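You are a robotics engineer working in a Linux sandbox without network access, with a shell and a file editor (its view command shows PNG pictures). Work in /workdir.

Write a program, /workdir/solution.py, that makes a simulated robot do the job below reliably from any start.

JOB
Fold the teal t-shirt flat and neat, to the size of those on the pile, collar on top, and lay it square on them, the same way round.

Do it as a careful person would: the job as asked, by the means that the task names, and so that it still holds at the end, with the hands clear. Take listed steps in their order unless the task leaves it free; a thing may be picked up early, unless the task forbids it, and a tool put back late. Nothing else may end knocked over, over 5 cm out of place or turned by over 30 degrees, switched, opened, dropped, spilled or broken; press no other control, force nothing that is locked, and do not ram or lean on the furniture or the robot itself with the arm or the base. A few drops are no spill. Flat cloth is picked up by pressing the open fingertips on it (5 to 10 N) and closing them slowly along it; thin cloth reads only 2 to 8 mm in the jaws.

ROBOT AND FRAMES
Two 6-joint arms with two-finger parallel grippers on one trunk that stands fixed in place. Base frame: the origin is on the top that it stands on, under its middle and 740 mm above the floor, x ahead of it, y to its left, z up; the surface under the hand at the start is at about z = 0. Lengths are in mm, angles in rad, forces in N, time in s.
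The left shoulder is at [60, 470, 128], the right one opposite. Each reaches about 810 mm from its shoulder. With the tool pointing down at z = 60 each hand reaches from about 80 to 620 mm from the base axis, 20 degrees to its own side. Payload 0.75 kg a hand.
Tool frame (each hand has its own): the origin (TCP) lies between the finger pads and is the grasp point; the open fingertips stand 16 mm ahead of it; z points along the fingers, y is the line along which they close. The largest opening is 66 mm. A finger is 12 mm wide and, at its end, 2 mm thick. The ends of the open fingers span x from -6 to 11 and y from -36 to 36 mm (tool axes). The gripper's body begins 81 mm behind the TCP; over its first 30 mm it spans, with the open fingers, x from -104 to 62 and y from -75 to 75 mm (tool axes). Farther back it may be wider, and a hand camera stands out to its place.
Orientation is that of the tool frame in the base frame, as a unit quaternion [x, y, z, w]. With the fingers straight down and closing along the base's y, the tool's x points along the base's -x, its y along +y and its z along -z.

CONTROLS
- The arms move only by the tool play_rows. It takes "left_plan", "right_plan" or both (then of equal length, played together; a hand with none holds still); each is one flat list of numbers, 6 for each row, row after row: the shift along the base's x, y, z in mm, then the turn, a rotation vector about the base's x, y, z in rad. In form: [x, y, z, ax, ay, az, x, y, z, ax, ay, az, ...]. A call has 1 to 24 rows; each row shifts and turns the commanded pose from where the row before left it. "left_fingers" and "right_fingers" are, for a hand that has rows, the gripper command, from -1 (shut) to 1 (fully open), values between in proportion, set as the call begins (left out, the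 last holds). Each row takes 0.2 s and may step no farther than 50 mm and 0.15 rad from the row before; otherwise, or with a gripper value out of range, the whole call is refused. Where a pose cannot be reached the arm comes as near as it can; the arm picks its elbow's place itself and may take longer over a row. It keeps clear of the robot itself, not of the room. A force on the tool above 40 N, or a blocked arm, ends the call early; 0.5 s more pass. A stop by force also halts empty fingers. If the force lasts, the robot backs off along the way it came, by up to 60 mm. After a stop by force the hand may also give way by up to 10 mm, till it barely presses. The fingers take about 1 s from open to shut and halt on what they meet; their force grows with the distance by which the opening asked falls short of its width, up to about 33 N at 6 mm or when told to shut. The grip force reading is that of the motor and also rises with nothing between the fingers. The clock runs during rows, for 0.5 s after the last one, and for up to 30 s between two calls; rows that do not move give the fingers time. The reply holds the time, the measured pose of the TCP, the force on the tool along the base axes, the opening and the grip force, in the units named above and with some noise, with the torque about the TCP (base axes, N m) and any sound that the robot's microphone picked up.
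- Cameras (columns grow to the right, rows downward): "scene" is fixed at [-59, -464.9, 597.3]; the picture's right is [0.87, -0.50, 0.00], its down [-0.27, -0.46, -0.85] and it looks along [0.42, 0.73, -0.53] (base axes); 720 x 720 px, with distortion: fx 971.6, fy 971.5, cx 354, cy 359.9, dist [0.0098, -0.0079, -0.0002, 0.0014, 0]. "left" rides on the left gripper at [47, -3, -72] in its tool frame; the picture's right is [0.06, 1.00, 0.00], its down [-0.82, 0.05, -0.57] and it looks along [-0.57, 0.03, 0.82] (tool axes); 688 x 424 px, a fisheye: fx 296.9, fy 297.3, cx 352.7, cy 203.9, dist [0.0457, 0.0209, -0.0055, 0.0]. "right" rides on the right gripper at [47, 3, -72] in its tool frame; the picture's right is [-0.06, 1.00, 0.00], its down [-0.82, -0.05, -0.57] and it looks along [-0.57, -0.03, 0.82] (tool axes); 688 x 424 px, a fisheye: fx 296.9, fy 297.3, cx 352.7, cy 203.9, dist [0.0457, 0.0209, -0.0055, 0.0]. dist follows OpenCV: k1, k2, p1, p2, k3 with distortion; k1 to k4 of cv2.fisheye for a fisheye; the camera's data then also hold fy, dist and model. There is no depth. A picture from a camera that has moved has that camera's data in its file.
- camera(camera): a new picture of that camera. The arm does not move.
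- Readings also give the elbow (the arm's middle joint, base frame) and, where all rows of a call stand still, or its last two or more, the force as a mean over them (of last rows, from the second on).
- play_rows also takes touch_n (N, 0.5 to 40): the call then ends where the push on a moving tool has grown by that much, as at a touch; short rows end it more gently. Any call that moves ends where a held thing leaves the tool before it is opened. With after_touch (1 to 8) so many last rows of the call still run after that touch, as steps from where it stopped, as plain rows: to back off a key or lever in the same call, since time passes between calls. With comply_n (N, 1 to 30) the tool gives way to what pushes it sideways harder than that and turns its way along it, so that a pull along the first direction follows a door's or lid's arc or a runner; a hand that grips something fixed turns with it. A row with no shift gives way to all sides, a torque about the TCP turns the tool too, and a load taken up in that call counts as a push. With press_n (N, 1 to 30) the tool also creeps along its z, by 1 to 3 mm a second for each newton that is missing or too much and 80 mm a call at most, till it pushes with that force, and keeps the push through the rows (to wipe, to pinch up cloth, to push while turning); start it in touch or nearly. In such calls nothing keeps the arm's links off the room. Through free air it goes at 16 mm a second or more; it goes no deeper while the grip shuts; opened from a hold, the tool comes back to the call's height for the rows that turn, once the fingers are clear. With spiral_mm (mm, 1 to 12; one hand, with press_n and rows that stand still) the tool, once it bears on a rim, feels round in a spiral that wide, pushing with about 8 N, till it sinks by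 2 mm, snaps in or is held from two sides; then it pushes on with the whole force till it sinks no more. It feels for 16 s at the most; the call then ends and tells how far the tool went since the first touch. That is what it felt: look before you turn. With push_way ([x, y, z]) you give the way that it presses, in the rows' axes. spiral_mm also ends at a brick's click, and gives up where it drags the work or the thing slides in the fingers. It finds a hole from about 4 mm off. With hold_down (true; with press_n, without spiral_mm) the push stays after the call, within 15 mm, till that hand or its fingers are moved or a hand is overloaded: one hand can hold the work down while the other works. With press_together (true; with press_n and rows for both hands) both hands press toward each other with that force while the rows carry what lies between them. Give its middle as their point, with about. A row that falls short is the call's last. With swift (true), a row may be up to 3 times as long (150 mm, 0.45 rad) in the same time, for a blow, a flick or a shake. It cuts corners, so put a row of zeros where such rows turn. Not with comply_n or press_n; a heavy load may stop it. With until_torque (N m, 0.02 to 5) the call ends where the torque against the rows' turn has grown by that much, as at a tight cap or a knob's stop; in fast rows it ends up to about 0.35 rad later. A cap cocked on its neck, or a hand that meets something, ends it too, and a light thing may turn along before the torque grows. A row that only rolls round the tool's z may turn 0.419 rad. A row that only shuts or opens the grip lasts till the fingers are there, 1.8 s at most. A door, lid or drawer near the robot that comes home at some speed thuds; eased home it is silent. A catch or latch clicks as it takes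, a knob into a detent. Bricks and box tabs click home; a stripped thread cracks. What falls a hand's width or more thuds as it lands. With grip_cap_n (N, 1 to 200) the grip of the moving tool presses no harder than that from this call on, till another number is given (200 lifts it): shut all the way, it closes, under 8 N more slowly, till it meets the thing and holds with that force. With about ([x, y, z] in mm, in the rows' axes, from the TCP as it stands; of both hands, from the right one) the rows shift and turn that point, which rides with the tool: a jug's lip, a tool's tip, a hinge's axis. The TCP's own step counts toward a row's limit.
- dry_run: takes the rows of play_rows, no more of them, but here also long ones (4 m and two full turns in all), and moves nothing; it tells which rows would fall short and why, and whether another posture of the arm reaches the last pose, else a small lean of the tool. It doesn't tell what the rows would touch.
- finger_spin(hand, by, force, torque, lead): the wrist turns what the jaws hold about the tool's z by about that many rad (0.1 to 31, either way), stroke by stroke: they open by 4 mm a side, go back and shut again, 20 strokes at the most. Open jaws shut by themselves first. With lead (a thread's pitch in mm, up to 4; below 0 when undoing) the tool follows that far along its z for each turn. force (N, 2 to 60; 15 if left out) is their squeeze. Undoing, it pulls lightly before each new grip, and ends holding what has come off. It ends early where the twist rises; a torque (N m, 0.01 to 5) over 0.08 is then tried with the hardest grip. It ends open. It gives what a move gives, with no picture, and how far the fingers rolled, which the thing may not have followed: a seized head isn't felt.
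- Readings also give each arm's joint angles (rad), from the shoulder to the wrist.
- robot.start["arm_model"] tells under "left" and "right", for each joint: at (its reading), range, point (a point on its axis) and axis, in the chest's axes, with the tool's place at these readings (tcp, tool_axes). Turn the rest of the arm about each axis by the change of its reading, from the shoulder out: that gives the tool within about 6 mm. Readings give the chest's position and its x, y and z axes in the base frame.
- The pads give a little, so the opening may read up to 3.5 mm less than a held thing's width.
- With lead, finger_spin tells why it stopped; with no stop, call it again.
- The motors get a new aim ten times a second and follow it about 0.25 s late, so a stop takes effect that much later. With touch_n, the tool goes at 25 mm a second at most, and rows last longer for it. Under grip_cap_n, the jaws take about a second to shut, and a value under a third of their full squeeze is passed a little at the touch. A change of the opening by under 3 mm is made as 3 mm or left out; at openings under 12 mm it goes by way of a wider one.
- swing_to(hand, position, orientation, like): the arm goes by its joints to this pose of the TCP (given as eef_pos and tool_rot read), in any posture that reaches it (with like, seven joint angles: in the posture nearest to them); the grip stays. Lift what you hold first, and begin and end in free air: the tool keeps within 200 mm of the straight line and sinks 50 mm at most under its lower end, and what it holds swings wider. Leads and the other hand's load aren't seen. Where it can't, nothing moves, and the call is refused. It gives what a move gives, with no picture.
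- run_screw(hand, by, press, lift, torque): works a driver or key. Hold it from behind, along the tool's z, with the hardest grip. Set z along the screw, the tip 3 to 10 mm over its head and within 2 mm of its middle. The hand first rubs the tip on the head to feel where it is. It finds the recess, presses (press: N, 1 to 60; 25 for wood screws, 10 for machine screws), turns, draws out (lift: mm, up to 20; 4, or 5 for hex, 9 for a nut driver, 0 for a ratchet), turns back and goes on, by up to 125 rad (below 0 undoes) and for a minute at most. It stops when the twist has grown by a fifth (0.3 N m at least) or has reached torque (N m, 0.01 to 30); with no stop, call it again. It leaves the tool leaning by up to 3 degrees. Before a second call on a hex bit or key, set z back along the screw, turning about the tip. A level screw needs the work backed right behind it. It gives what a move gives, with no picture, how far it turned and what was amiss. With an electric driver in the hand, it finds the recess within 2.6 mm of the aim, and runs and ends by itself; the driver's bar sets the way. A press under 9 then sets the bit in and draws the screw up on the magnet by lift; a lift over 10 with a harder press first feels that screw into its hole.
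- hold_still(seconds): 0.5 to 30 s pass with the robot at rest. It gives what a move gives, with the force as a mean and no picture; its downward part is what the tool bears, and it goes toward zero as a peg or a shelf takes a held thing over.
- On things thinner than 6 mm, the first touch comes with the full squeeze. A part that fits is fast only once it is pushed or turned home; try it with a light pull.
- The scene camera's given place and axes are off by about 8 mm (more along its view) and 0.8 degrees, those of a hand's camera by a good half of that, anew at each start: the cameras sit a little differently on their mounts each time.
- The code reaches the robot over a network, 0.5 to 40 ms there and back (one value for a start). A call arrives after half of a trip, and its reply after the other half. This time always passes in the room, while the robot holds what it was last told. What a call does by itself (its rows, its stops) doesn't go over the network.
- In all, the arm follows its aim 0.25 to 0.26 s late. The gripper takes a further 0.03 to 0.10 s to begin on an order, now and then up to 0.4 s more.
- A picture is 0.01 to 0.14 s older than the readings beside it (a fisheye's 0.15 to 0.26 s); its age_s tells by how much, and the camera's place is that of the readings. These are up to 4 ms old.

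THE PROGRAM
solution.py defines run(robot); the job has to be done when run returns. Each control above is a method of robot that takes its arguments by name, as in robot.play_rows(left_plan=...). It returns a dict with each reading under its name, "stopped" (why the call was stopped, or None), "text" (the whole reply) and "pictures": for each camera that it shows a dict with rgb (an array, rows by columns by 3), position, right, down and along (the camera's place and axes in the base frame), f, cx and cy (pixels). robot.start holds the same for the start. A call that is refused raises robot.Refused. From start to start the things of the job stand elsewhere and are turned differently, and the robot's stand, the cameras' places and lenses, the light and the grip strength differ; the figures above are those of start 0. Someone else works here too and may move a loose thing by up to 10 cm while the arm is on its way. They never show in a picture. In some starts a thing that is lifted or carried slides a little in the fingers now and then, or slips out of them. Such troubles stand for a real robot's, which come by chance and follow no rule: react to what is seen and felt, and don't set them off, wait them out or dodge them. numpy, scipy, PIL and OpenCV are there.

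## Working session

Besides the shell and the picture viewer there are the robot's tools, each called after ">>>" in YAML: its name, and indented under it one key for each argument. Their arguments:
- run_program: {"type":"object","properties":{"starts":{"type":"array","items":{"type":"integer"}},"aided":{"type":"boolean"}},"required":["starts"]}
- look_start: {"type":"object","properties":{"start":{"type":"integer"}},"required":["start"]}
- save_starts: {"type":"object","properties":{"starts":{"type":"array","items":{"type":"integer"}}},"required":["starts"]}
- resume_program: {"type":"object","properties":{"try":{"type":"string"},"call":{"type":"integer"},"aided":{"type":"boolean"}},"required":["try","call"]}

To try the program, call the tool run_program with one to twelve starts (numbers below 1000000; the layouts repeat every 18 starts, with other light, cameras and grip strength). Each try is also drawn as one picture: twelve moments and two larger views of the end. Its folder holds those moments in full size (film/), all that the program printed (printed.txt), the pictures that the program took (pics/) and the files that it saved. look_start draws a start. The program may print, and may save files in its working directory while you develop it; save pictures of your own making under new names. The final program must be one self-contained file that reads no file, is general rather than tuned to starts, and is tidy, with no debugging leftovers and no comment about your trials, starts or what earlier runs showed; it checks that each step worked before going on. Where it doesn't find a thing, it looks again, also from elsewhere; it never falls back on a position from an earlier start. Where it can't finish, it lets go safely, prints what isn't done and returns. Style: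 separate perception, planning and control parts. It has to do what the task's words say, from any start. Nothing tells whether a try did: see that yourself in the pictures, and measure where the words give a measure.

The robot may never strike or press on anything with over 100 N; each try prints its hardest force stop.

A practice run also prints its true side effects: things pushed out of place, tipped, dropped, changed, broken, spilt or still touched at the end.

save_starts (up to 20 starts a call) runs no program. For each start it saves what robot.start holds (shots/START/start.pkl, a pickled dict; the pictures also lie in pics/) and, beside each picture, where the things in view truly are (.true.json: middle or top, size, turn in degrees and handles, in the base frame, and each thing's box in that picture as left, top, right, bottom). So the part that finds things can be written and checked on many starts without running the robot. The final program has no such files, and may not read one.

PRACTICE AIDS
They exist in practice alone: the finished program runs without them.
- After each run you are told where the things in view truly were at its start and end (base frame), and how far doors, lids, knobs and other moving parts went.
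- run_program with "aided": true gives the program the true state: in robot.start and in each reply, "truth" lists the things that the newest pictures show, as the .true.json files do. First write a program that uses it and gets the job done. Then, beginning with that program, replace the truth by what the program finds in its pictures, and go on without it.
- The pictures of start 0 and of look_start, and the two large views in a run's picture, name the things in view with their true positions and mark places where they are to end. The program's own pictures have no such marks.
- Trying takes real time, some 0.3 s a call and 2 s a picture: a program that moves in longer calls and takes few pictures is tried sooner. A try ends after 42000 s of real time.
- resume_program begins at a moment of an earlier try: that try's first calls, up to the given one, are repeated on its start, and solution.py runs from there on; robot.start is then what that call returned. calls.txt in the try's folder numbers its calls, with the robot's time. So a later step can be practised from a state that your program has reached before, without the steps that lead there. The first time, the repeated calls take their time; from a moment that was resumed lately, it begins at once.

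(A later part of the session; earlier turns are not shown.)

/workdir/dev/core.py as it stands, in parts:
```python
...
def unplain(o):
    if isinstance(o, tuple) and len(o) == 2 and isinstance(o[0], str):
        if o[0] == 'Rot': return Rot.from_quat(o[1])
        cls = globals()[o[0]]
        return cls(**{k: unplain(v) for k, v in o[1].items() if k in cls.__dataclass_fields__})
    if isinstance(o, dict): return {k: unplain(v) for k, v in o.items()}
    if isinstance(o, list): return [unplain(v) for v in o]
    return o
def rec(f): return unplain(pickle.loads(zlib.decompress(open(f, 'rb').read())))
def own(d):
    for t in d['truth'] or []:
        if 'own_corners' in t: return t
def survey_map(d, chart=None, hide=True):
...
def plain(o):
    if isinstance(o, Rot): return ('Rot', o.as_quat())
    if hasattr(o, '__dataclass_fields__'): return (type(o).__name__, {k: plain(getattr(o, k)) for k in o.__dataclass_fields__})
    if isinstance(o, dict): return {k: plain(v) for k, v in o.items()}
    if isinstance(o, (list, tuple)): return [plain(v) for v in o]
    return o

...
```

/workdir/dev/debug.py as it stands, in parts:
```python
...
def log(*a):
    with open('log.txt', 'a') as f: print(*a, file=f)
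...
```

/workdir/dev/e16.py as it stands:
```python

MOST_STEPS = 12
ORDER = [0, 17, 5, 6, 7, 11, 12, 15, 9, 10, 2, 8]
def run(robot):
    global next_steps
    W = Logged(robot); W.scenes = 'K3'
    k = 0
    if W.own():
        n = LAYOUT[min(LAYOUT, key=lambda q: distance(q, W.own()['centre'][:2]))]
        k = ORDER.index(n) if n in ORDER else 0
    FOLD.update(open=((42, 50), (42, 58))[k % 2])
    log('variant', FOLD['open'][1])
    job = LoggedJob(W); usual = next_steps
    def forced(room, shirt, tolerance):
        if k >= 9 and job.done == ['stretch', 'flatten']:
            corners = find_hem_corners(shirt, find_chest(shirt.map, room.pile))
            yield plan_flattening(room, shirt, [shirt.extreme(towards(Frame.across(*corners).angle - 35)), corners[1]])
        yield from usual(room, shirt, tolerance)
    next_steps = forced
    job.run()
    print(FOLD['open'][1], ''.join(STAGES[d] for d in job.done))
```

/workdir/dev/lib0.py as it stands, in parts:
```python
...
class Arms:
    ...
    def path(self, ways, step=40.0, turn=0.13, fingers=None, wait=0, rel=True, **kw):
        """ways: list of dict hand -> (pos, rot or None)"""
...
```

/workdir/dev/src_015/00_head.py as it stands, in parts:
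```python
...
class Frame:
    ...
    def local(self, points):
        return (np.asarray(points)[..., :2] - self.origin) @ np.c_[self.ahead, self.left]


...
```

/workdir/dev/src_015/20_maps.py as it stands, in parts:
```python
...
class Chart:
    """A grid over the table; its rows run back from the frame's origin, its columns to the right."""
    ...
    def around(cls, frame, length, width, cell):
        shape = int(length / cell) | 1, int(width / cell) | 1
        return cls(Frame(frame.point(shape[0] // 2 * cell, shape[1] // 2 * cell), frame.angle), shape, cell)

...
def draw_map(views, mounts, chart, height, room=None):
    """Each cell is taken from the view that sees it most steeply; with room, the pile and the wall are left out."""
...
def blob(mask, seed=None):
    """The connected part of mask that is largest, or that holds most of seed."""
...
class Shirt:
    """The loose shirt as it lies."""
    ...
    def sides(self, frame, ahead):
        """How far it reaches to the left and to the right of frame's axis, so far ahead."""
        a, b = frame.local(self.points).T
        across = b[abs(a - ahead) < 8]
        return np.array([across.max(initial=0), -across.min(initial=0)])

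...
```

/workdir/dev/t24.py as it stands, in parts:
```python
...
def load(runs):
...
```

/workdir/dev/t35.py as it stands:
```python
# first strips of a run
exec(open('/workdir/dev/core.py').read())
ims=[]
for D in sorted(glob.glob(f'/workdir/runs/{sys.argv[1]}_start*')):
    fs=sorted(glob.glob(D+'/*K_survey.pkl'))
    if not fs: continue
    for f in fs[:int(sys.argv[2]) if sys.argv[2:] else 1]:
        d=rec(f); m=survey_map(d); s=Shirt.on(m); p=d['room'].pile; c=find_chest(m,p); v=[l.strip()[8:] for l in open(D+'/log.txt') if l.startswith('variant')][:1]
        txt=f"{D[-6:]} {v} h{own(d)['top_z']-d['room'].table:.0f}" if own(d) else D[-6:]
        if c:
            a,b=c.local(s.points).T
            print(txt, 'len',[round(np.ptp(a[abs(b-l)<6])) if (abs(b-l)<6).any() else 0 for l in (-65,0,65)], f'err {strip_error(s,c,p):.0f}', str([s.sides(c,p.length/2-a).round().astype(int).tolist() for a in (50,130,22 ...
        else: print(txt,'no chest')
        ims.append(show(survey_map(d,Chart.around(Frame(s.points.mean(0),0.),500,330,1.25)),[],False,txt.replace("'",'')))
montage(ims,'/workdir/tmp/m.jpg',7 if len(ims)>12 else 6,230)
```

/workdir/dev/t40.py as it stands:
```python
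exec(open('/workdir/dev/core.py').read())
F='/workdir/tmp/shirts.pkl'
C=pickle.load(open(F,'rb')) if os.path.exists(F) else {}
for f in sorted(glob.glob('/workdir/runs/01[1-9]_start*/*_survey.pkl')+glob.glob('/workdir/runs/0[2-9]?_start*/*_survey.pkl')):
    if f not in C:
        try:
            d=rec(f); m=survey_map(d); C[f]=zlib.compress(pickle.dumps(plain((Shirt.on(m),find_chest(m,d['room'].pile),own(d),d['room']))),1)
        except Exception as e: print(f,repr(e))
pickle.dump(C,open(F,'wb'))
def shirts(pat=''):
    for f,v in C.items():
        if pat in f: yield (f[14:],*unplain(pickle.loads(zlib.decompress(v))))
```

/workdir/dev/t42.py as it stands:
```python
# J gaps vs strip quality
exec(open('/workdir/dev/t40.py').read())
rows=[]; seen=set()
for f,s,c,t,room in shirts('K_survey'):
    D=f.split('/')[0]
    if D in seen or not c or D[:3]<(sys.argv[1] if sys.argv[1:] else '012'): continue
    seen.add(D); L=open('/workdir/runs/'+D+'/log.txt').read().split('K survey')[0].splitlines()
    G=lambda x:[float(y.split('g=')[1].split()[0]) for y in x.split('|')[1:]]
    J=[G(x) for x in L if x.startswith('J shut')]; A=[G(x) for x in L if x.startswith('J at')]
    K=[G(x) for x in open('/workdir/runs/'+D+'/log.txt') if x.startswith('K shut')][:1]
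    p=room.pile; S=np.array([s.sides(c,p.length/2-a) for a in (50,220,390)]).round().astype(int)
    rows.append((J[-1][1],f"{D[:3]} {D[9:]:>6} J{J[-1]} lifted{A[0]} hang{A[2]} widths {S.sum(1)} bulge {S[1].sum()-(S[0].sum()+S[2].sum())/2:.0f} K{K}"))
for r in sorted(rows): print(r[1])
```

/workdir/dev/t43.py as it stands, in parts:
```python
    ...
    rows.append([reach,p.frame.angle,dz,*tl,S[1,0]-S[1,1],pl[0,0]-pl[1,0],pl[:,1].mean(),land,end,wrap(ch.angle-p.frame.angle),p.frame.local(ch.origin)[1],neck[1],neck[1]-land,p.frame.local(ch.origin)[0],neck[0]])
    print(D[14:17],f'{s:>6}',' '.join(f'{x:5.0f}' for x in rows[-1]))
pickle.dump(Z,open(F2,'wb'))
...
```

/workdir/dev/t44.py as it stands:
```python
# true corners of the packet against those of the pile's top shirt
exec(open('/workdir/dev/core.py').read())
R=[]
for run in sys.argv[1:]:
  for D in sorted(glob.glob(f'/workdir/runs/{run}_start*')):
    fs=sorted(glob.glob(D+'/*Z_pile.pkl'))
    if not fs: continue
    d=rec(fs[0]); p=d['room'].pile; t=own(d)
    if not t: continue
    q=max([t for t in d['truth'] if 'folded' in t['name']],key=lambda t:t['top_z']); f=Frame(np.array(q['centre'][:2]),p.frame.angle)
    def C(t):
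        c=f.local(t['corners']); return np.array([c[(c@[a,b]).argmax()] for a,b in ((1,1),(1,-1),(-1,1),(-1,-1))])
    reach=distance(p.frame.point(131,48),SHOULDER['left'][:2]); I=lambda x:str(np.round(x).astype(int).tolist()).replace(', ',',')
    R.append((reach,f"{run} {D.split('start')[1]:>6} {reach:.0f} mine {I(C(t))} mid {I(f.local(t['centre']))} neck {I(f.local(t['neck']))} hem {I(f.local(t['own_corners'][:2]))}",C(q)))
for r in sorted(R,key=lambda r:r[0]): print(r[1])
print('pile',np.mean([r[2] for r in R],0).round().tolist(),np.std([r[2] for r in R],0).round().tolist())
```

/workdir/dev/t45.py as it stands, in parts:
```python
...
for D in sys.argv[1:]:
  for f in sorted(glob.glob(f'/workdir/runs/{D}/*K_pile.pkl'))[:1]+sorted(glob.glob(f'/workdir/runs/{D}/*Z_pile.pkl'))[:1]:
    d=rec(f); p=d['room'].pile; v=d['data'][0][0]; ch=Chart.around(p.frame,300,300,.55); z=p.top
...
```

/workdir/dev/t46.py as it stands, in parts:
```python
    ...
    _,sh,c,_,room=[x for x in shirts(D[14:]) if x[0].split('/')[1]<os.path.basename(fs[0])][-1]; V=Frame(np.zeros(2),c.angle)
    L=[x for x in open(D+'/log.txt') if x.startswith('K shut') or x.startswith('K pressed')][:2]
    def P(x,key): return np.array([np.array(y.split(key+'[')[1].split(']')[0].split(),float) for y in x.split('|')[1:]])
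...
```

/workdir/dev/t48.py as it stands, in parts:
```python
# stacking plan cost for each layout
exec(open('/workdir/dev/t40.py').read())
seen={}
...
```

>>> run_program:
  starts: [91116,643823,264785,281544,215449,244109,840540,365217,848331,568180,815510,474758]
  aided: true

```text
start 91116: the program ran to its end; ended at 248 s after 120 calls; force stops 0; side effects: none; picture: runs/016_start91116/film.png
truly, at the start (base frame, mm): teal t-shirt middle [312.0, 22.0, 24.0], its own corners (two of the hem, then the upper outer ends) [[281.0, 36.0, 1.0], [272.0, 12.0, 1.0], [329.0, -67.0, 1.0], [214.0, 90.0, 1.0]], the middle of its top edge [322.0, 68.0, 1.0], 25% lying open; folded teal t-shirt middle [137.0, -228.0, 49.0]; folded teal t-shirt middle [143.0, -226.0, 29.0]; folded teal t-shirt middle [135.0, -223.0, 9.0]; lint roller middle [503.0, 508.0, 25.0], turned -78.0 degrees
truly, at the end (base frame, mm): teal t-shirt middle [126.0, -233.0, 70.0], its own corners (two of the hem, then the upper outer ends) [[183.0, -144.0, 65.0], [203.0, -274.0, 74.0], [175.0, -194.0, 79.0], [173.0, -245.0, 63.0]], the middle of its top edge [236.0, -197.0, 61.0], 29% lying open; folded teal t-shirt middle [134.0, -230.0, 45.0]; folded teal t-shirt middle [142.0, -227.0, 26.0]; folded teal t-shirt middle [135.0, -223.0, 8.0]; lint roller middle [503.0, 508.0, 25.0], turned -78.0 degrees; sticky notes middle [565.0, -501.0, 5.0], turned -95.0 degrees
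Not done: the shirt is on the pile, but was not seen to be neat.
50 ABJK

start 643823: the program ran to its end; ended at 244 s after 121 calls; force stops 0; side effects: none; picture: runs/016_start643823/film.png
truly, at the start (base frame, mm): teal t-shirt middle [321.0, 146.0, 19.0], its own corners (two of the hem, then the upper outer ends) [[301.0, 173.0, -4.0], [282.0, 156.0, -4.0], [295.0, 59.0, -4.0], [267.0, 252.0, -4.0]], the middle of its top edge [352.0, 182.0, -4.0], 25% lying open; folded teal t-shirt middle [192.0, -158.0, 44.0]; folded teal t-shirt middle [198.0, -157.0, 24.0]; folded teal t-shirt middle [190.0, -154.0, 4.0]; lint roller middle [526.0, 564.0, 20.0], turned -85.0 degrees
truly, at the end (base frame, mm): teal t-shirt middle [178.0, -160.0, 65.0], its own corners (two of the hem, then the upper outer ends) [[230.0, -67.0, 58.0], [276.0, -195.0, 61.0], [220.0, -97.0, 69.0], [222.0, -175.0, 58.0]], the middle of its top edge [293.0, -133.0, 56.0], 29% lying open; folded teal t-shirt middle [190.0, -159.0, 41.0]; folded teal t-shirt middle [197.0, -157.0, 22.0]; folded teal t-shirt middle [190.0, -154.0, 4.0]; sticky notes middle [475.0, -444.0, 0.0], turned -102.0 degrees; lint roller middle [526.0, 564.0, 20.0], turned -85.0 degrees
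Done.
58 ABJK

start 264785: the program ran to its end; ended at 242 s after 120 calls; force stops 0; side effects: none; picture: runs/016_start264785/film.png
truly, at the start (base frame, mm): teal t-shirt middle [225.0, 177.0, 17.0], its own corners (two of the hem, then the upper outer ends) [[192.0, 184.0, -6.0], [188.0, 159.0, -6.0], [261.0, 93.0, -7.0], [116.0, 224.0, -7.0]], the middle of its top edge [226.0, 224.0, -7.0], 25% lying open; sticky notes middle [551.0, -374.0, -3.0], turned -94.0 degrees; folded teal t-shirt middle [213.0, -156.0, 41.0]; folded teal t-shirt middle [218.0, -153.0, 21.0]; folded teal t-shirt middle [210.0, -153.0, 2.0]; lint roller middle [471.0, 633.0, 18.0], turned -77.0 degrees
truly, at the end (base frame, mm): teal t-shirt middle [200.0, -164.0, 64.0], its own corners (two of the hem, then the upper outer ends) [[256.0, -106.0, 62.0], [321.0, -195.0, 61.0], [189.0, -103.0, 80.0], [273.0, -170.0, 58.0]], the middle of its top edge [289.0, -87.0, 53.0], 29% lying open; folded teal t-shirt middle [212.0, -157.0, 39.0]; folded teal t-shirt middle [218.0, -154.0, 20.0]; folded teal t-shirt middle [210.0, -153.0, 1.0]; sticky notes middle [551.0, -374.0, -3.0], turned -94.0 degrees; lint roller middle [471.0, 633.0, 18.0], turned -77.0 degrees
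Done.
50 ABJK

start 281544: the program ran to its end; ended at 252 s after 121 calls; force stops 0; side effects: none; picture: runs/016_start281544/film.png
truly, at the start (base frame, mm): teal t-shirt middle [305.0, 108.0, 24.0], its own corners (two of the hem, then the upper outer ends) [[279.0, 130.0, 1.0], [264.0, 109.0, 1.0], [297.0, 17.0, 0.0], [230.0, 200.0, 0.0]], the middle of its top edge [327.0, 150.0, 1.0], 25% lying open; folded teal t-shirt middle [103.0, -166.0, 48.0]; folded teal t-shirt middle [109.0, -166.0, 28.0]; folded teal t-shirt middle [102.0, -161.0, 9.0]; lint roller middle [495.0, 583.0, 25.0], turned -81.0 degrees
truly, at the end (base frame, mm): teal t-shirt middle [84.0, -165.0, 70.0], its own corners (two of the hem, then the upper outer ends) [[149.0, -125.0, 73.0], [165.0, -242.0, 60.0], [143.0, -122.0, 79.0], [138.0, -200.0, 70.0]], the middle of its top edge [204.0, -146.0, 61.0], 29% lying open; folded teal t-shirt middle [101.0, -167.0, 45.0]; folded teal t-shirt middle [108.0, -166.0, 27.0]; folded teal t-shirt middle [102.0, -161.0, 8.0]; sticky notes middle [507.0, -427.0, 4.0], turned -98.0 degrees; lint roller middle [495.0, 583.0, 25.0], turned -81.0 degrees
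Done.
58 ABJK

start 215449: the program ran to its end; ended at 242 s after 118 calls; force stops 0; side effects: none; picture: runs/016_start215449/film.png
truly, at the start (base frame, mm): teal t-shirt middle [219.0, 73.0, 22.0], its own corners (two of the hem, then the upper outer ends) [[196.0, 98.0, -2.0], [179.0, 79.0, -2.0], [201.0, -16.0, -2.0], [156.0, 173.0, -2.0]], the middle of its top edge [247.0, 112.0, -2.0], 25% lying open; folded teal t-shirt middle [202.0, -238.0, 46.0]; folded teal t-shirt middle [208.0, -238.0, 26.0]; folded teal t-shirt middle [201.0, -233.0, 6.0]; lint roller middle [472.0, 559.0, 22.0], turned -78.0 degrees
truly, at the end (base frame, mm): teal t-shirt middle [187.0, -237.0, 68.0], its own corners (two of the hem, then the upper outer ends) [[272.0, -154.0, 61.0], [269.0, -260.0, 62.0], [244.0, -199.0, 78.0], [221.0, -244.0, 62.0]], the middle of its top edge [297.0, -227.0, 58.0], 27% lying open; folded teal t-shirt middle [200.0, -238.0, 43.0]; folded teal t-shirt middle [207.0, -238.0, 24.0]; folded teal t-shirt middle [201.0, -233.0, 6.0]; sticky notes middle [534.0, -449.0, 2.0], turned -95.0 degrees
Done.
50 ABJK

start 244109: the program ran to its end; ended at 242 s after 121 calls; force stops 0; side effects: none; picture: runs/016_start244109/film.png
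truly, at the start (base frame, mm): teal t-shirt middle [327.0, 42.0, 22.0], its own corners (two of the hem, then the upper outer ends) [[301.0, 64.0, -1.0], [286.0, 43.0, -1.0], [322.0, -48.0, -2.0], [250.0, 133.0, -2.0]], the middle of its top edge [349.0, 85.0, -1.0], 25% lying open; folded teal t-shirt middle [103.0, -193.0, 46.0]; folded teal t-shirt middle [109.0, -195.0, 26.0]; folded teal t-shirt middle [104.0, -188.0, 7.0]
truly, at the end (base frame, mm): teal t-shirt middle [89.0, -194.0, 67.0], its own corners (two of the hem, then the upper outer ends) [[186.0, -165.0, 65.0], [165.0, -291.0, 58.0], [162.0, -180.0, 73.0], [120.0, -227.0, 61.0]], the middle of its top edge [200.0, -219.0, 58.0], 28% lying open; folded teal t-shirt middle [101.0, -193.0, 43.0]; folded teal t-shirt middle [108.0, -195.0, 24.0]; folded teal t-shirt middle [104.0, -188.0, 6.0]; sticky notes middle [463.0, -492.0, 2.0], turned -106.0 degrees
Done.
58 ABJK

start 840540: the program ran to its end; ended at 242 s after 122 calls; force stops 0; side effects: none; picture: runs/016_start840540/film.png
truly, at the start (base frame, mm): teal t-shirt middle [327.0, 69.0, 19.0], its own corners (two of the hem, then the upper outer ends) [[304.0, 94.0, -4.0], [287.0, 75.0, -4.0], [311.0, -20.0, -5.0], [261.0, 168.0, -5.0]], the middle of its top edge [354.0, 109.0, -4.0], 25% lying open; folded teal t-shirt middle [131.0, -211.0, 43.0]; folded teal t-shirt middle [136.0, -214.0, 23.0]; folded teal t-shirt middle [132.0, -207.0, 4.0]; lint roller middle [582.0, 495.0, 20.0], turned -91.0 degrees
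truly, at the end (base frame, mm): teal t-shirt middle [115.0, -206.0, 66.0], its own corners (two of the hem, then the upper outer ends) [[210.0, -210.0, 70.0], [144.0, -275.0, 71.0], [185.0, -210.0, 79.0], [149.0, -252.0, 58.0]], the middle of its top edge [219.0, -241.0, 55.0], 28% lying open; folded teal t-shirt middle [128.0, -211.0, 40.0]; folded teal t-shirt middle [135.0, -214.0, 21.0]; folded teal t-shirt middle [132.0, -207.0, 3.0]; sticky notes middle [418.0, -502.0, -1.0], turned -108.0 degrees; lint roller middle [582.0, 495.0, 20.0], turned -91.0 degrees
Done.
50 ABJK

start 365217: the program ran to its end; ended at 250 s after 121 calls; force stops 0; side effects: none; picture: runs/016_start365217/film.png
truly, at the start (base frame, mm): teal t-shirt middle [342.0, 35.0, 22.0], its own corners (two of the hem, then the upper outer ends) [[313.0, 53.0, -1.0], [302.0, 30.0, -1.0], [350.0, -55.0, -2.0], [253.0, 114.0, -2.0]], the middle of its top edge [358.0, 80.0, -1.0], 25% lying open; folded teal t-shirt middle [95.0, -226.0, 46.0]; folded teal t-shirt middle [100.0, -229.0, 26.0]; folded teal t-shirt middle [97.0, -221.0, 7.0]; lint roller middle [570.0, 469.0, 23.0], turned -87.0 degrees
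truly, at the end (base frame, mm): teal t-shirt middle [80.0, -227.0, 68.0], its own corners (two of the hem, then the upper outer ends) [[171.0, -237.0, 66.0], [119.0, -309.0, 61.0], [143.0, -204.0, 80.0], [116.0, -253.0, 62.0]], the middle of its top edge [185.0, -277.0, 58.0], 27% lying open; folded teal t-shirt middle [92.0, -225.0, 43.0]; folded teal t-shirt middle [99.0, -229.0, 25.0]; folded teal t-shirt middle [96.0, -221.0, 6.0]; lint roller middle [570.0, 469.0, 23.0], turned -87.0 degrees; sticky notes middle [475.0, -536.0, 2.0], turned -104.0 degrees
Done.
58 ABJK

start 848331: the program ran to its end; ended at 246 s after 121 calls; force stops 0; side effects: none; picture: runs/016_start848331/film.png
truly, at the start (base frame, mm): teal t-shirt middle [335.0, 42.0, 25.0], its own corners (two of the hem, then the upper outer ends) [[303.0, 54.0, 1.0], [296.0, 30.0, 1.0], [359.0, -45.0, 1.0], [233.0, 103.0, 1.0]], the middle of its top edge [342.0, 89.0, 1.0], 25% lying open; lint roller middle [595.0, 490.0, 25.0], turned -91.0 degrees; folded teal t-shirt middle [85.0, -235.0, 49.0]; folded teal t-shirt middle [91.0, -238.0, 29.0]; folded teal t-shirt middle [87.0, -231.0, 9.0]
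truly, at the end (base frame, mm): teal t-shirt middle [72.0, -232.0, 70.0], its own corners (two of the hem, then the upper outer ends) [[169.0, -212.0, 63.0], [78.0, -329.0, 82.0], [136.0, -209.0, 80.0], [102.0, -266.0, 62.0]], the middle of its top edge [190.0, -272.0, 61.0], 28% lying open; folded teal t-shirt middle [82.0, -235.0, 46.0]; folded teal t-shirt middle [89.0, -238.0, 27.0]; folded teal t-shirt middle [86.0, -231.0, 9.0]; sticky notes middle [442.0, -509.0, 5.0], turned -108.0 degrees
Not done: the shirt is on the pile, but was not seen to be neat.
50 ABJK

start 568180: the program ran to its end; ended at 438 s after 218 calls; force stops 0; side effects: none; picture: runs/016_start568180/film.png
truly, at the start (base frame, mm): teal t-shirt middle [285.0, 159.0, 17.0], its own corners (two of the hem, then the upper outer ends) [[251.0, 159.0, -6.0], [254.0, 133.0, -6.0], [340.0, 87.0, -6.0], [168.0, 179.0, -7.0]], the middle of its top edge [274.0, 206.0, -6.0], 25% lying open; sticky notes middle [565.0, -406.0, -3.0], turned -93.0 degrees; folded teal t-shirt middle [142.0, -214.0, 41.0]; folded teal t-shirt middle [148.0, -212.0, 22.0]; folded teal t-shirt middle [140.0, -210.0, 2.0]; lint roller middle [452.0, 598.0, 18.0], turned -76.0 degrees
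truly, at the end (base frame, mm): teal t-shirt middle [126.0, -223.0, 61.0], its own corners (two of the hem, then the upper outer ends) [[171.0, -130.0, 55.0], [219.0, -253.0, 57.0], [194.0, -197.0, 59.0], [175.0, -181.0, 64.0]], the middle of its top edge [230.0, -165.0, 54.0], 29% lying open; folded teal t-shirt middle [140.0, -216.0, 38.0]; folded teal t-shirt middle [148.0, -213.0, 20.0]; folded teal t-shirt middle [140.0, -210.0, 1.0]; lint roller middle [452.0, 598.0, 18.0], turned -76.0 degrees; sticky notes middle [565.0, -406.0, -3.0], turned -93.0 degrees
Done.
58 ABBBBJJK

start 815510: the program ran to its end; ended at 391 s after 184 calls; force stops 0; side effects: none; picture: runs/016_start815510/film.png
truly, at the start (base frame, mm): teal t-shirt middle [220.0, 99.0, 19.0], its own corners (two of the hem, then the upper outer ends) [[187.0, 108.0, -5.0], [182.0, 83.0, -5.0], [250.0, 14.0, -5.0], [113.0, 152.0, -5.0]], the middle of its top edge [223.0, 147.0, -5.0], 25% lying open; folded teal t-shirt middle [119.0, -206.0, 43.0]; folded teal t-shirt middle [125.0, -204.0, 23.0]; folded teal t-shirt middle [117.0, -201.0, 3.0]; lint roller middle [466.0, 535.0, 19.0], turned -76.0 degrees
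truly, at the end (base frame, mm): teal t-shirt middle [99.0, -219.0, 64.0], its own corners (two of the hem, then the upper outer ends) [[148.0, -164.0, 63.0], [178.0, -257.0, 60.0], [153.0, -185.0, 70.0], [141.0, -178.0, 62.0]], the middle of its top edge [225.0, -182.0, 55.0], 29% lying open; folded teal t-shirt middle [116.0, -207.0, 39.0]; folded teal t-shirt middle [124.0, -205.0, 20.0]; folded teal t-shirt middle [117.0, -201.0, 2.0]; lint roller middle [466.0, 535.0, 19.0], turned -76.0 degrees; sticky notes middle [567.0, -470.0, -1.0], turned -93.0 degrees
Not done: the shirt is on the pile, but was not seen to be neat.
50 ABBBBJK

start 474758: the program ran to its end; ended at 381 s after 184 calls; force stops 0; side effects: none; picture: runs/016_start474758/film.png
truly, at the start (base frame, mm): teal t-shirt middle [205.0, 139.0, 19.0], its own corners (two of the hem, then the upper outer ends) [[174.0, 154.0, -4.0], [165.0, 131.0, -4.0], [219.0, 49.0, -5.0], [110.0, 211.0, -5.0]], the middle of its top edge [217.0, 185.0, -4.0], 25% lying open; sticky notes middle [572.0, -338.0, -1.0], turned -88.0 degrees; lint roller middle [379.0, 654.0, 20.0], turned -71.0 degrees; folded teal t-shirt middle [134.0, -185.0, 43.0]; folded teal t-shirt middle [140.0, -185.0, 23.0]; folded teal t-shirt middle [133.0, -180.0, 4.0]
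truly, at the end (base frame, mm): teal t-shirt middle [120.0, -184.0, 64.0], its own corners (two of the hem, then the upper outer ends) [[216.0, -107.0, 58.0], [213.0, -218.0, 60.0], [167.0, -150.0, 78.0], [155.0, -223.0, 62.0]], the middle of its top edge [226.0, -162.0, 55.0], 26% lying open; folded teal t-shirt middle [131.0, -185.0, 41.0]; folded teal t-shirt middle [139.0, -185.0, 22.0]; folded teal t-shirt middle [133.0, -180.0, 3.0]; sticky notes middle [572.0, -338.0, -1.0], turned -88.0 degrees
Done.
58 ABBBBJK
```

```bash
cd /workdir/dev
python3 t27.py 016; cp ../tmp/m.jpg ../tmp/m1.jpg; python3 t35.py 016 >/dev/null; python3 t42.py 016; python3 t44.py 016
```

```text
91116 L0 h[20 34 42] sd 7.4 print [ 7 -5] -3 err 26 thick 36 neck [98, -4] hem [[69, 65], [39, -63]] sl [[43, 21], [22, -25]]
215449 L7 h[18 35 44] sd 7.8 print [ 2 -3] -1 err 12 thick 35 neck [90, -12] hem [[80, 65], [55, -38]] sl [[44, 27], [12, -13]]
244109 L11 h[21 30 38] sd 6.1 print [ 0 -9] -3 err 20 thick 36 neck [97, -10] hem [[75, 41], [73, -87]] sl [[53, 23], [19, -30]]
264785 L5 h[20 32 42] sd 6.6 print [8 6] -1 err 23 thick 41 neck [105, 9] hem [[67, 13], [65, -97]] sl [[15, 56], [42, -48]]
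281544 L6 h[22 30 42] sd 6.8 print [ 6 -1] 1 err 21 thick 45 neck [107, 10] hem [[54, 36], [58, -82]] sl [[48, 40], [35, -37]]
365217 L15 h[18 32 41] sd 7.5 print [  6 -14] -4 err 24 thick 33 neck [102, -14] hem [[75, 18], [52, -68]] sl [[37, 39], [29, -17]]
474758 L8 h[19 34 41] sd 7.0 print [-4  0] 0 err 11 thick 33 neck [97, 8] hem [[94, 63], [76, -46]] sl [[40, 28], [18, -43]]
568180 L10 h[12 24 44] sd 8.5 print [ -2 -14] 0 err 22 thick 41 neck [100, 8] hem [[62, 65], [53, -67]] sl [[54, -6], [44, 17]]
643823 L17 h[20 27 35] sd 5.3 print [10 -9] 0 err 13 thick 36 neck [98, -9] hem [[60, 73], [62, -63]] sl [[41, 48], [18, -26]]
815510 L2 h[18 35 47] sd 9.2 print [ -5 -22] -4 err 29 thick 37 neck [109, -14] hem [[43, 30], [38, -68]] sl [[40, 9], [32, 20]]
840540 L12 h[23 36 45] sd 7.2 print [ 3 -7] -1 err 19 thick 38 neck [89, 2] hem [[70, 29], [30, -55]] sl [[47, 20], [27, -32]]
848331 L9 h[17 29 42] sd 8.8 print [ 8 -6] 0 err 26 thick 36 neck [113, -4] hem [[76, 47], [23, -91]] sl [[43, 40], [27, -24]]
016 815510 J[3.4, 3.4] lifted[3.3, 3.3] hang[3.3, 3.3] widths [180 185 163] bulge 14 K[[7.2, 7.4]]
016 568180 J[4.0, 3.6] lifted[4.0, 3.2] hang[4.0, 3.2] widths [172 181 157] bulge 16 K[[6.5, 7.2]]
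016 840540 J[3.4, 3.6] lifted[3.4, 3.4] hang[3.1, 3.4] widths [171 175 172] bulge 4 K[[6.7, 6.7]]
016 244109 J[5.0, 3.8] lifted[3.1, 3.6] hang[2.9, 3.6] widths [166 175 168] bulge 8 K[[6.2, 6.2]]
016 264785 J[4.2, 3.8] lifted[2.8, 3.8] hang[2.8, 3.8] widths [165 174 169] bulge 7 K[[7.0, 7.0]]
016 365217 J[3.9, 3.8] lifted[3.6, 3.6] hang[3.6, 3.6] widths [166 167 162] bulge 3 K[[6.2, 6.2]]
016 281544 J[3.1, 3.9] lifted[3.0, 3.9] hang[3.0, 3.7] widths [168 170 167] bulge 2 K[[6.9, 5.8]]
016  91116 J[4.2, 4.0] lifted[4.0, 4.0] hang[4.0, 3.8] widths [169 177 178] bulge 4 K[[6.5, 6.5]]
016 643823 J[4.0, 4.0] lifted[4.0, 4.0] hang[3.8, 4.0] widths [167 177 172] bulge 8 K[[6.8, 6.8]]
016 848331 J[4.0, 4.0] lifted[4.0, 3.8] hang[3.8, 3.7] widths [159 170 167] bulge 7 K[[6.6, 5.4]]
016 215449 J[4.1, 4.1] lifted[3.8, 4.1] hang[3.8, 3.8] widths [162 171 169] bulge 6 K[[6.4, 6.1]]
016 474758 J[4.8, 4.6] lifted[3.1, 4.4] hang[3.1, 4.2] widths [160 167 158] bulge 8 K[[6.3, 6.1]]
016 264785 558 mine [[99,95],[59,-117],[-102,87],[-106,-79]] mid [-14,2] neck [104,10] hem [[66,14],[64,-96]]
016 643823 591 mine [[95,96],[97,-95],[-99,87],[-105,-78]] mid [-12,3] neck [106,-9] hem [[68,74],[70,-62]]
016 281544 598 mine [[94,94],[95,-84],[-103,84],[-113,-69]] mid [-17,4] neck [105,10] hem [[52,37],[56,-81]]
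016 815510 608 mine [[96,62],[78,-118],[-95,89],[-114,-87]] mid [-20,-5] neck [111,-16] hem [[45,29],[40,-69]]
016 568180 613 mine [[113,51],[76,-108],[-105,91],[-111,-80]] mid [-16,0] neck [103,8] hem [[64,65],[56,-67]]
016 474758 618 mine [[87,96],[79,-95],[-104,82],[-112,-72]] mid [-11,3] neck [97,10] hem [[95,65],[77,-44]]
016  91116 634 mine [[101,83],[90,-110],[-92,93],[-114,-71]] mid [-9,0] neck [107,-8] hem [[78,61],[47,-67]]
016 244109 663 mine [[97,84],[75,-105],[-105,90],[-99,-76]] mid [-12,-3] neck [102,-10] hem [[80,41],[79,-87]]
016 215449 683 mine [[83,97],[88,-94],[-105,83],[-111,-66]] mid [-13,4] neck [97,-9] hem [[88,67],[63,-36]]
016 840540 715 mine [[97,85],[86,-96],[-105,93],[-103,-79]] mid [-14,0] neck [96,3] hem [[77,29],[37,-55]]
016 848331 716 mine [[102,84],[93,-99],[-102,78],[-106,-75]] mid [-10,0] neck [114,-4] hem [[76,47],[24,-91]]
016 365217 720 mine [[97,79],[88,-103],[-102,76],[-99,-84]] mid [-10,-6] neck [105,-15] hem [[78,17],[55,-69]]
pile [[92.0, 91.0], [88.0, -95.0], [-114.0, 71.0], [-117.0, -70.0]] [[1.0, 1.0], [1.0, 1.0], [1.0, 1.0], [1.0, 1.0]]
```

View /workdir/tmp/m1.jpg

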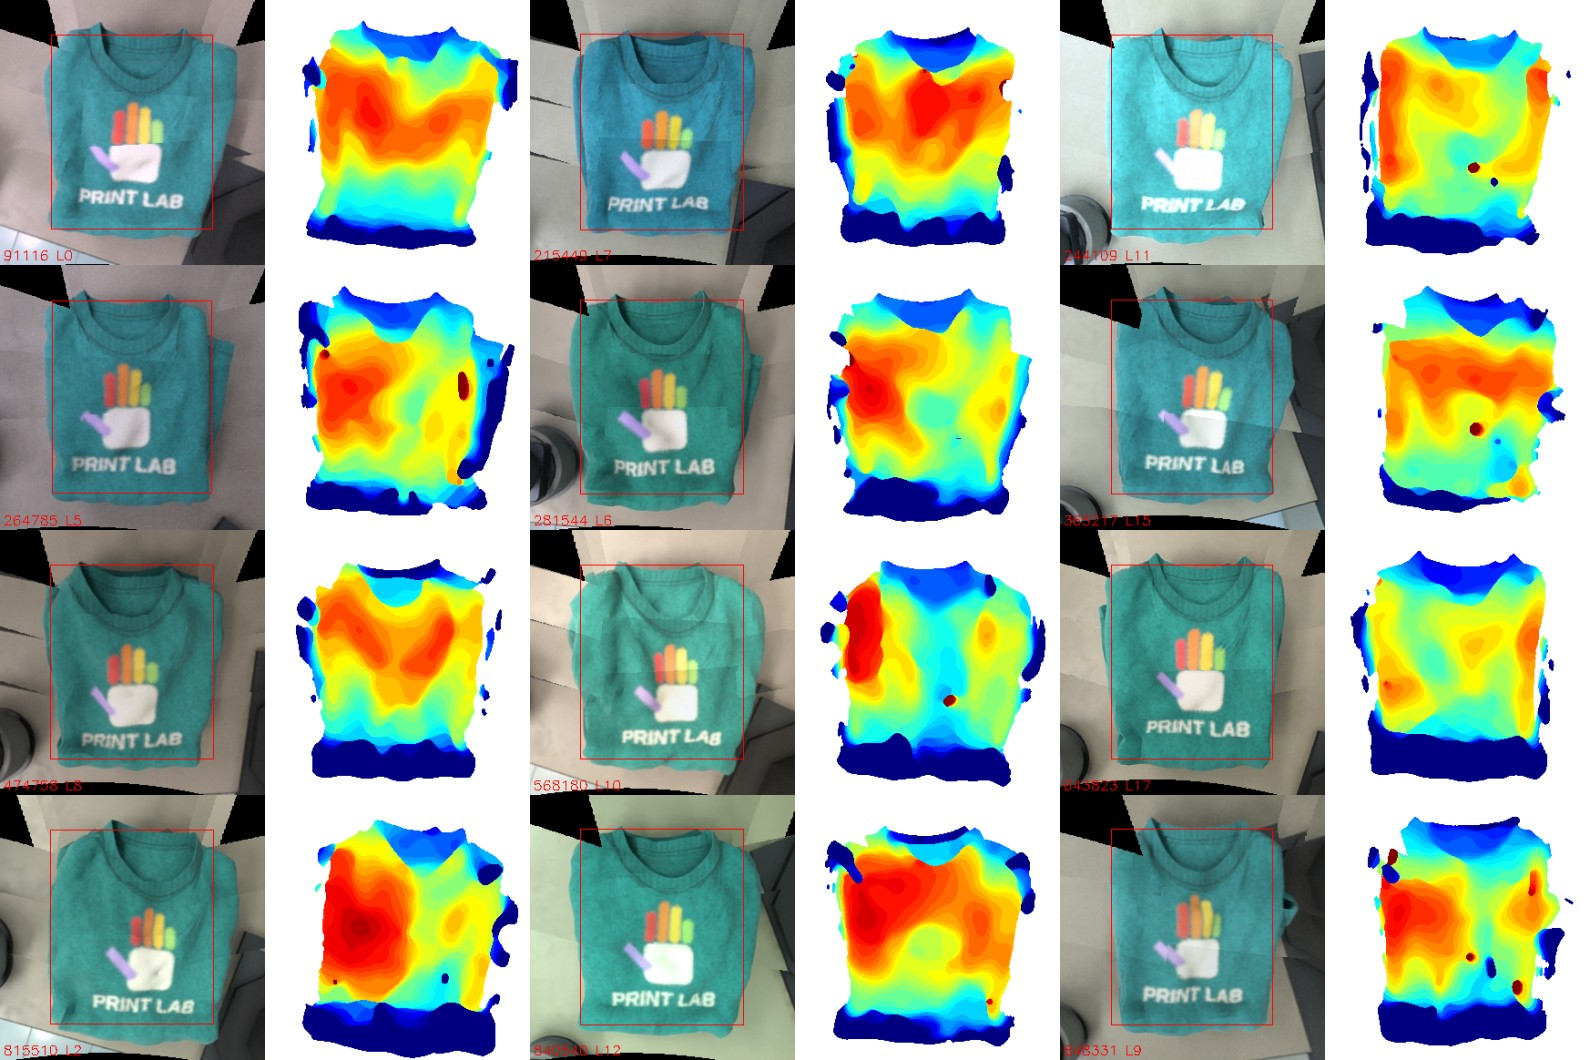

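View /workdir/tmp/m.jpg

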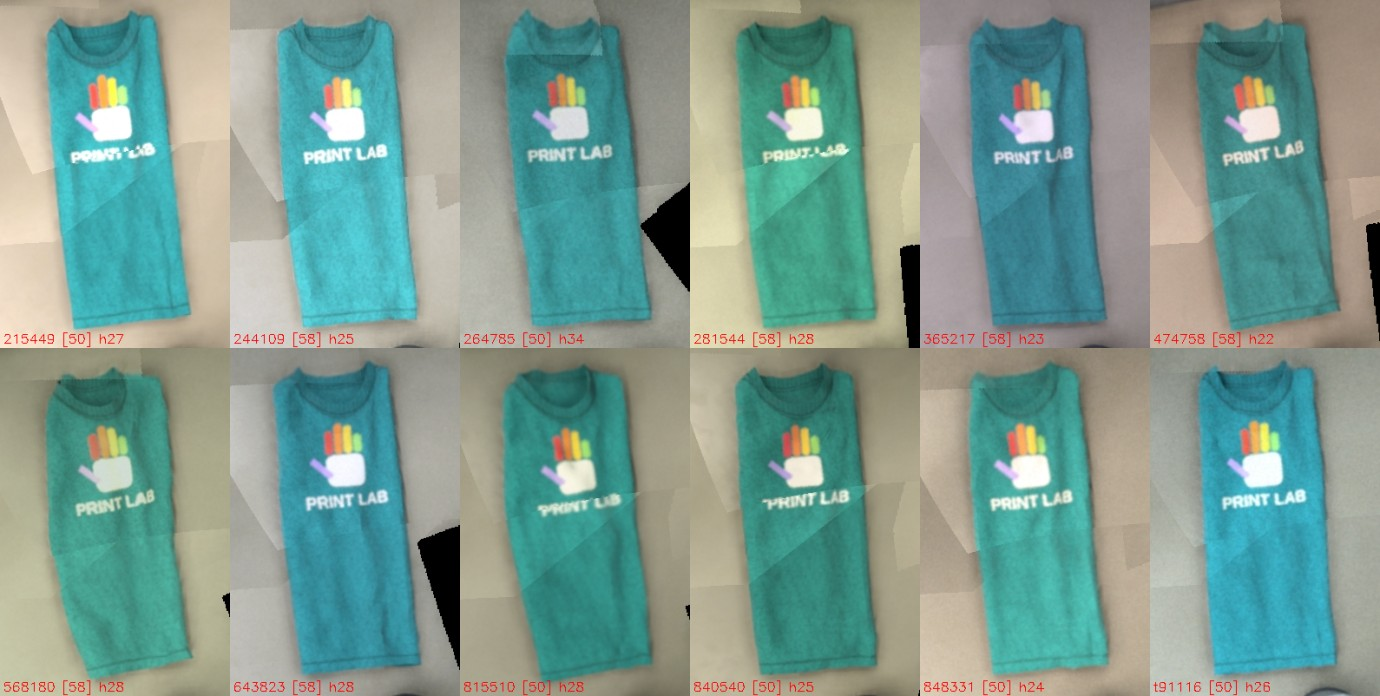

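```bash
cd /workdir/dev && cat > t49.py <<'EOF'
# flare of finals vs strip and pinch
exec(open('/workdir/dev/t40.py').read())
F2='/workdir/tmp/flare.pkl'; Z=pickle.load(open(F2,'rb')) if os.path.exists(F2) else {}
def outline(d):
    p=d['room'].pile; ch=Chart.around(p.frame,300,300,1.0); ms=[draw_map([v],d['mounts'],ch,p.top+15) for v in d['data'][0]]
    m=ndimage.binary_fill_holes(np.any([m.plain for m in ms],0)&~np.any([m.known&(cv2.erode(m.known.astype(np.uint8),np.ones((5,5)))>0)&~m.plain for m in ms],0)); s=Shirt(ms[0],blob(m))
    a,b=p.frame.local(s.points).T
    return np.array([[b[abs(a-x)<3].max(initial=0),-b[abs(a-x)<3].min(initial=0)] for x in range(-90,91,10)])
rows=[]; N='stripL stripR hemW pLa pLb pRa pRb land maxL maxR rearL rearR width'.split()
for run in sys.argv[1:]:
  part=[]
  for D in sorted(glob.glob(f'/workdir/runs/{run}_start*')):
    fs=sorted(glob.glob(D+'/*Z_pile.pkl'))
    if not fs: continue
    if D not in Z: d=rec(fs[0]); Z[D]=plain((d['room'].pile,outline(d),own(d)))
    p,O,t=unplain(Z[D]); s=D.split('start')[1]
    L=open(D+'/log.txt').read().split('Z pile')[0].split('K shut')[-1].splitlines(); A=[x for x in L if x.startswith('K at')]
    def P(x,key): return np.array([np.array(y.split(key+'[')[1].split(']')[0].split(),float) for y in x.split('|')[1:]])
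    pos=lambda x:P(x,' ')+P(x,'e=')
    _,sh,c,t0,_=[x for x in shirts(D[14:]) if x[0].split('/')[1]<os.path.basename(fs[0])][-1]
    part.append([*sh.sides(c,p.length/2-220),sh.sides(c,p.length/2-390).sum(),*c.local(pos(L[0])).ravel(),p.frame.local(pos(A[3]).mean(0))[1],*O[9:].max(0),*O[:3].mean(0),O.max(0).sum()])
    I=lambda x:str(np.round(x).astype(int).ravel().tolist()).replace(', ',',')
    print(run,f'{s:>6}',' '.join(f'{x:5.0f}' for x in part[-1]),'hem',I(c.local(t0['own_corners'][:2])[:,1]) if t else '',I(p.frame.local(t['own_corners'][:2])[:,1]) if t else '','sl',I(c.local(t0['own_corners'][2:])) if t else '',I(p.frame.local(t['own_corners'][2:])) if t else '')
  print(run,'  mean',' '.join(f'{x:5.0f}' for x in np.mean(part,0))); rows+=part
pickle.dump(Z,open(F2,'wb')); print(' '*10,' '.join(f'{x[-5:]:>5}' for x in N)); np.save('/workdir/tmp/R2.npy',rows)
EOF
python3 t49.py 013 014 015 016
```

```text
013 175398    91    86   174  -106    32  -113   -31    -2    96    96    86    84   192 hem [27,-20] [41,-56] sl [-4,53,3,-62] [29,31,23,-45]
013 220894   100    76   176  -103    42  -112   -21    -4    92   113    95    89   209 hem [35,-28] [17,-58] sl [-10,44,-22,-34] [45,7,44,8]
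013 267415    98    84   151  -101    34  -114   -23    -1    88   107    78    90   195 hem [-20,-10] [-26,-30] sl [3,32,4,-54] [40,25,43,-26]
013 273763    87    83   166  -107    35  -111   -31    -3    98    95    84    86   193 hem [37,-29] [35,-45] sl [14,40,-23,-43] [52,27,33,-36]
013 307334    97    80   173   -97    40  -117   -26    -3   108    97    89    81   205 hem [37,-6] [99,-41] sl [4,65,-7,-55] [30,45,30,-10]
013 344793    95    89   186  -100    33  -114   -39    -2   105   113    91    90   218 hem [37,-34] [11,-59] sl [-12,23,-6,-64] [26,13,20,-32]
013 757901   100    76   170  -100    39  -114   -20    -3    91    98    86    84   189 hem [35,4] [29,-21] sl [5,59,-10,-55] [19,44,37,8]
013 770940    96    82   173  -100    42  -112   -31    -3    98   104    88    88   202 hem [27,-29] [64,-53] sl [-1,42,-16,-57] [26,41,27,-13]
013 787667   108    74   177  -105    49  -117   -14     1   108    95    88    91   203 hem [50,-19] [53,-49] sl [3,70,3,-35] [21,56,45,-21]
013 808770    94    82   179   -96    35  -111   -29    -2   101   100    88    88   201 hem [50,-22] [22,-40] sl [-1,32,-5,-58] [23,39,29,-22]
013 810171    94    88   169  -103    31  -110   -34    -2    98   113    92    92   211 hem [21,-27] [29,-64] sl [4,32,-7,-52] [49,3,36,-27]
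013 947895    92    94   172   -99    20  -112   -39    -1   107   117   101    86   224 hem [6,-52] [15,-85] sl [-9,37,2,-60] [49,-6,39,-23]
013   mean    96    83   172  -102    36  -113   -28    -2    99   104    89    88   204
014 309294    94    75   162  -103    49  -109   -34    -3    95    98    89    78   193 hem [15,-16] [44,-61] sl [-7,63,-15,-64] [-8,61,23,19]
014 337807    87    64   148  -104    46  -109   -32    -2    97    90    79    76   187 hem [4,7] [42,-29] sl [7,43,-13,-78] [18,38,33,-46]
014 361303    93    74   164  -103    43  -108   -33    -1    92   100    86    76   192 hem [20,-6] [4,-36] sl [9,60,-4,-72] [29,50,30,2]
014 639808    92    68   158  -104    44  -108   -22     7    96    98    79    80   194 hem [23,-7] [39,-41] sl [-3,41,-22,-74] [4,37,13,-56]
014 744519    95    63   162  -103    43  -113   -23     8   106   107    79    76   213 hem [42,5] [62,-68] sl [-9,43,-17,-76] [0,59,14,-36]
014 787191    85    77   161  -104    33  -112   -31     4    89   100    80    77   189 hem [13,-11] [38,-58] sl [0,51,-4,-65] [31,49,39,14]
014 846801    86    81   164  -107    32  -110   -43     2    94    96    83    75   190 hem [28,-3] [49,-38] sl [10,45,-18,-90] [33,42,44,0]
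014 885191    91    81   167  -100    32  -113   -27    -2   112   100    90    82   212 hem [19,-31] [46,-73] sl [1,63,-8,-68] [3,55,30,-38]
014   mean    90    73   161  -103    40  -110   -30     1    98    99    83    78   196
015 191717    94    74   152  -105    47  -115   -28    -3    95    92    90    81   187 hem   sl  
015 204398    95    75   173   -93    40  -106   -37    -3   110    95    93    79   205 hem   sl  
015 264510    82    78   141  -100    46  -119   -39    -3   101    85    80    80   190 hem   sl  
015 299871    99    74   163  -108    52  -116   -34     3    85   111    86    85   198 hem   sl  
015  31735    99    76   171  -105    50  -114   -36    -2   105    86    90    81   191 hem   sl  
015  37918    87    80   161  -101    42  -108   -42    -2   106    85    83    82   191 hem   sl  
015  60664    88    78   167  -106    47  -113   -43    -4    97   105    85    84   202 hem   sl  
015 632972    86    81   164  -103    44  -115   -41    -2    98    97    84    80   195 hem   sl  
015 821752    95    84   172  -103    44  -113   -37     4   104   106    95    81   210 hem   sl  
015  82831    82    85   160  -111    42  -114   -54     2    98   109    86    80   207 hem   sl  
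015 886197    85    84   161  -103    37  -113   -52     6   103    92    89    85   195 hem   sl  
015 967478    89    78   163  -108    47  -111   -41    -2    88   103    85    78   191 hem   sl  
015   mean    90    79   162  -104    45  -113   -40    -1    99    97    87    81   197
016 215449    91    80   169  -110    38  -114   -38    -6   101   104    84    77   205 hem [25,-10] [65,-38] sl [14,41,-7,-81] [44,27,12,-13]
016 244109    97    78   168  -113    49  -115   -38    -6    96   113    90    82   209 hem [24,-7] [41,-87] sl [10,67,-6,-53] [53,23,19,-30]
016 264785    86    88   169  -117    37  -118   -40   -18    99   115    88    84   214 hem [-2,-36] [13,-97] sl [-9,60,8,-64] [15,56,42,-48]
016 281544    91    79   166  -119    43  -117   -38   -14   105   113    88    82   218 hem [25,-5] [36,-82] sl [15,61,-3,-57] [48,40,35,-37]
016 365217    93    74   162  -111    51  -111   -38    -1    87   115    80    87   202 hem [15,-10] [18,-68] sl [6,51,-4,-61] [37,39,29,-17]
016 474758    93    74   158  -109    43  -108   -34   -13   100   102    82    79   202 hem [41,-13] [63,-46] sl [26,39,-15,-18] [40,28,18,-43]
016 568180   110    72   167  -115    57  -116   -26   -12   105   115    88    93   220 hem [64,-11] [65,-67] sl [33,47,-27,-31] [54,-6,44,17]
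016 643823   103    74   172  -117    53  -119   -31   -14   106   104    85    88   210 hem [41,2] [73,-63] sl [9,80,-9,-49] [41,48,18,-26]
016 815510   110    75   164  -116    62  -115   -28   -12    94   119    92   100   214 hem [37,-6] [30,-68] sl [20,52,-36,-24] [40,9,32,20]
016 840540    98    77   172  -118    49  -119   -37    -1   105   111    89    89   216 hem [36,9] [29,-55] sl [12,56,-8,-63] [47,20,27,-32]
016 848331    91    79   168  -118    41  -117   -37    -0    92   119    81    86   211 hem [23,-20] [47,-91] sl [12,54,-11,-78] [43,40,27,-24]
016  91116    94    83   178  -114    44  -115   -39   -11    99   118    91    86   217 hem [52,-6] [65,-63] sl [-6,45,-23,-66] [43,21,22,-25]
016   mean    96    78   168  -115    47  -115   -35    -9    99   112    86    86   212
           tripL tripR  hemW   pLa   pLb   pRa   pRb  land  maxL  maxR rearL rearR width
```

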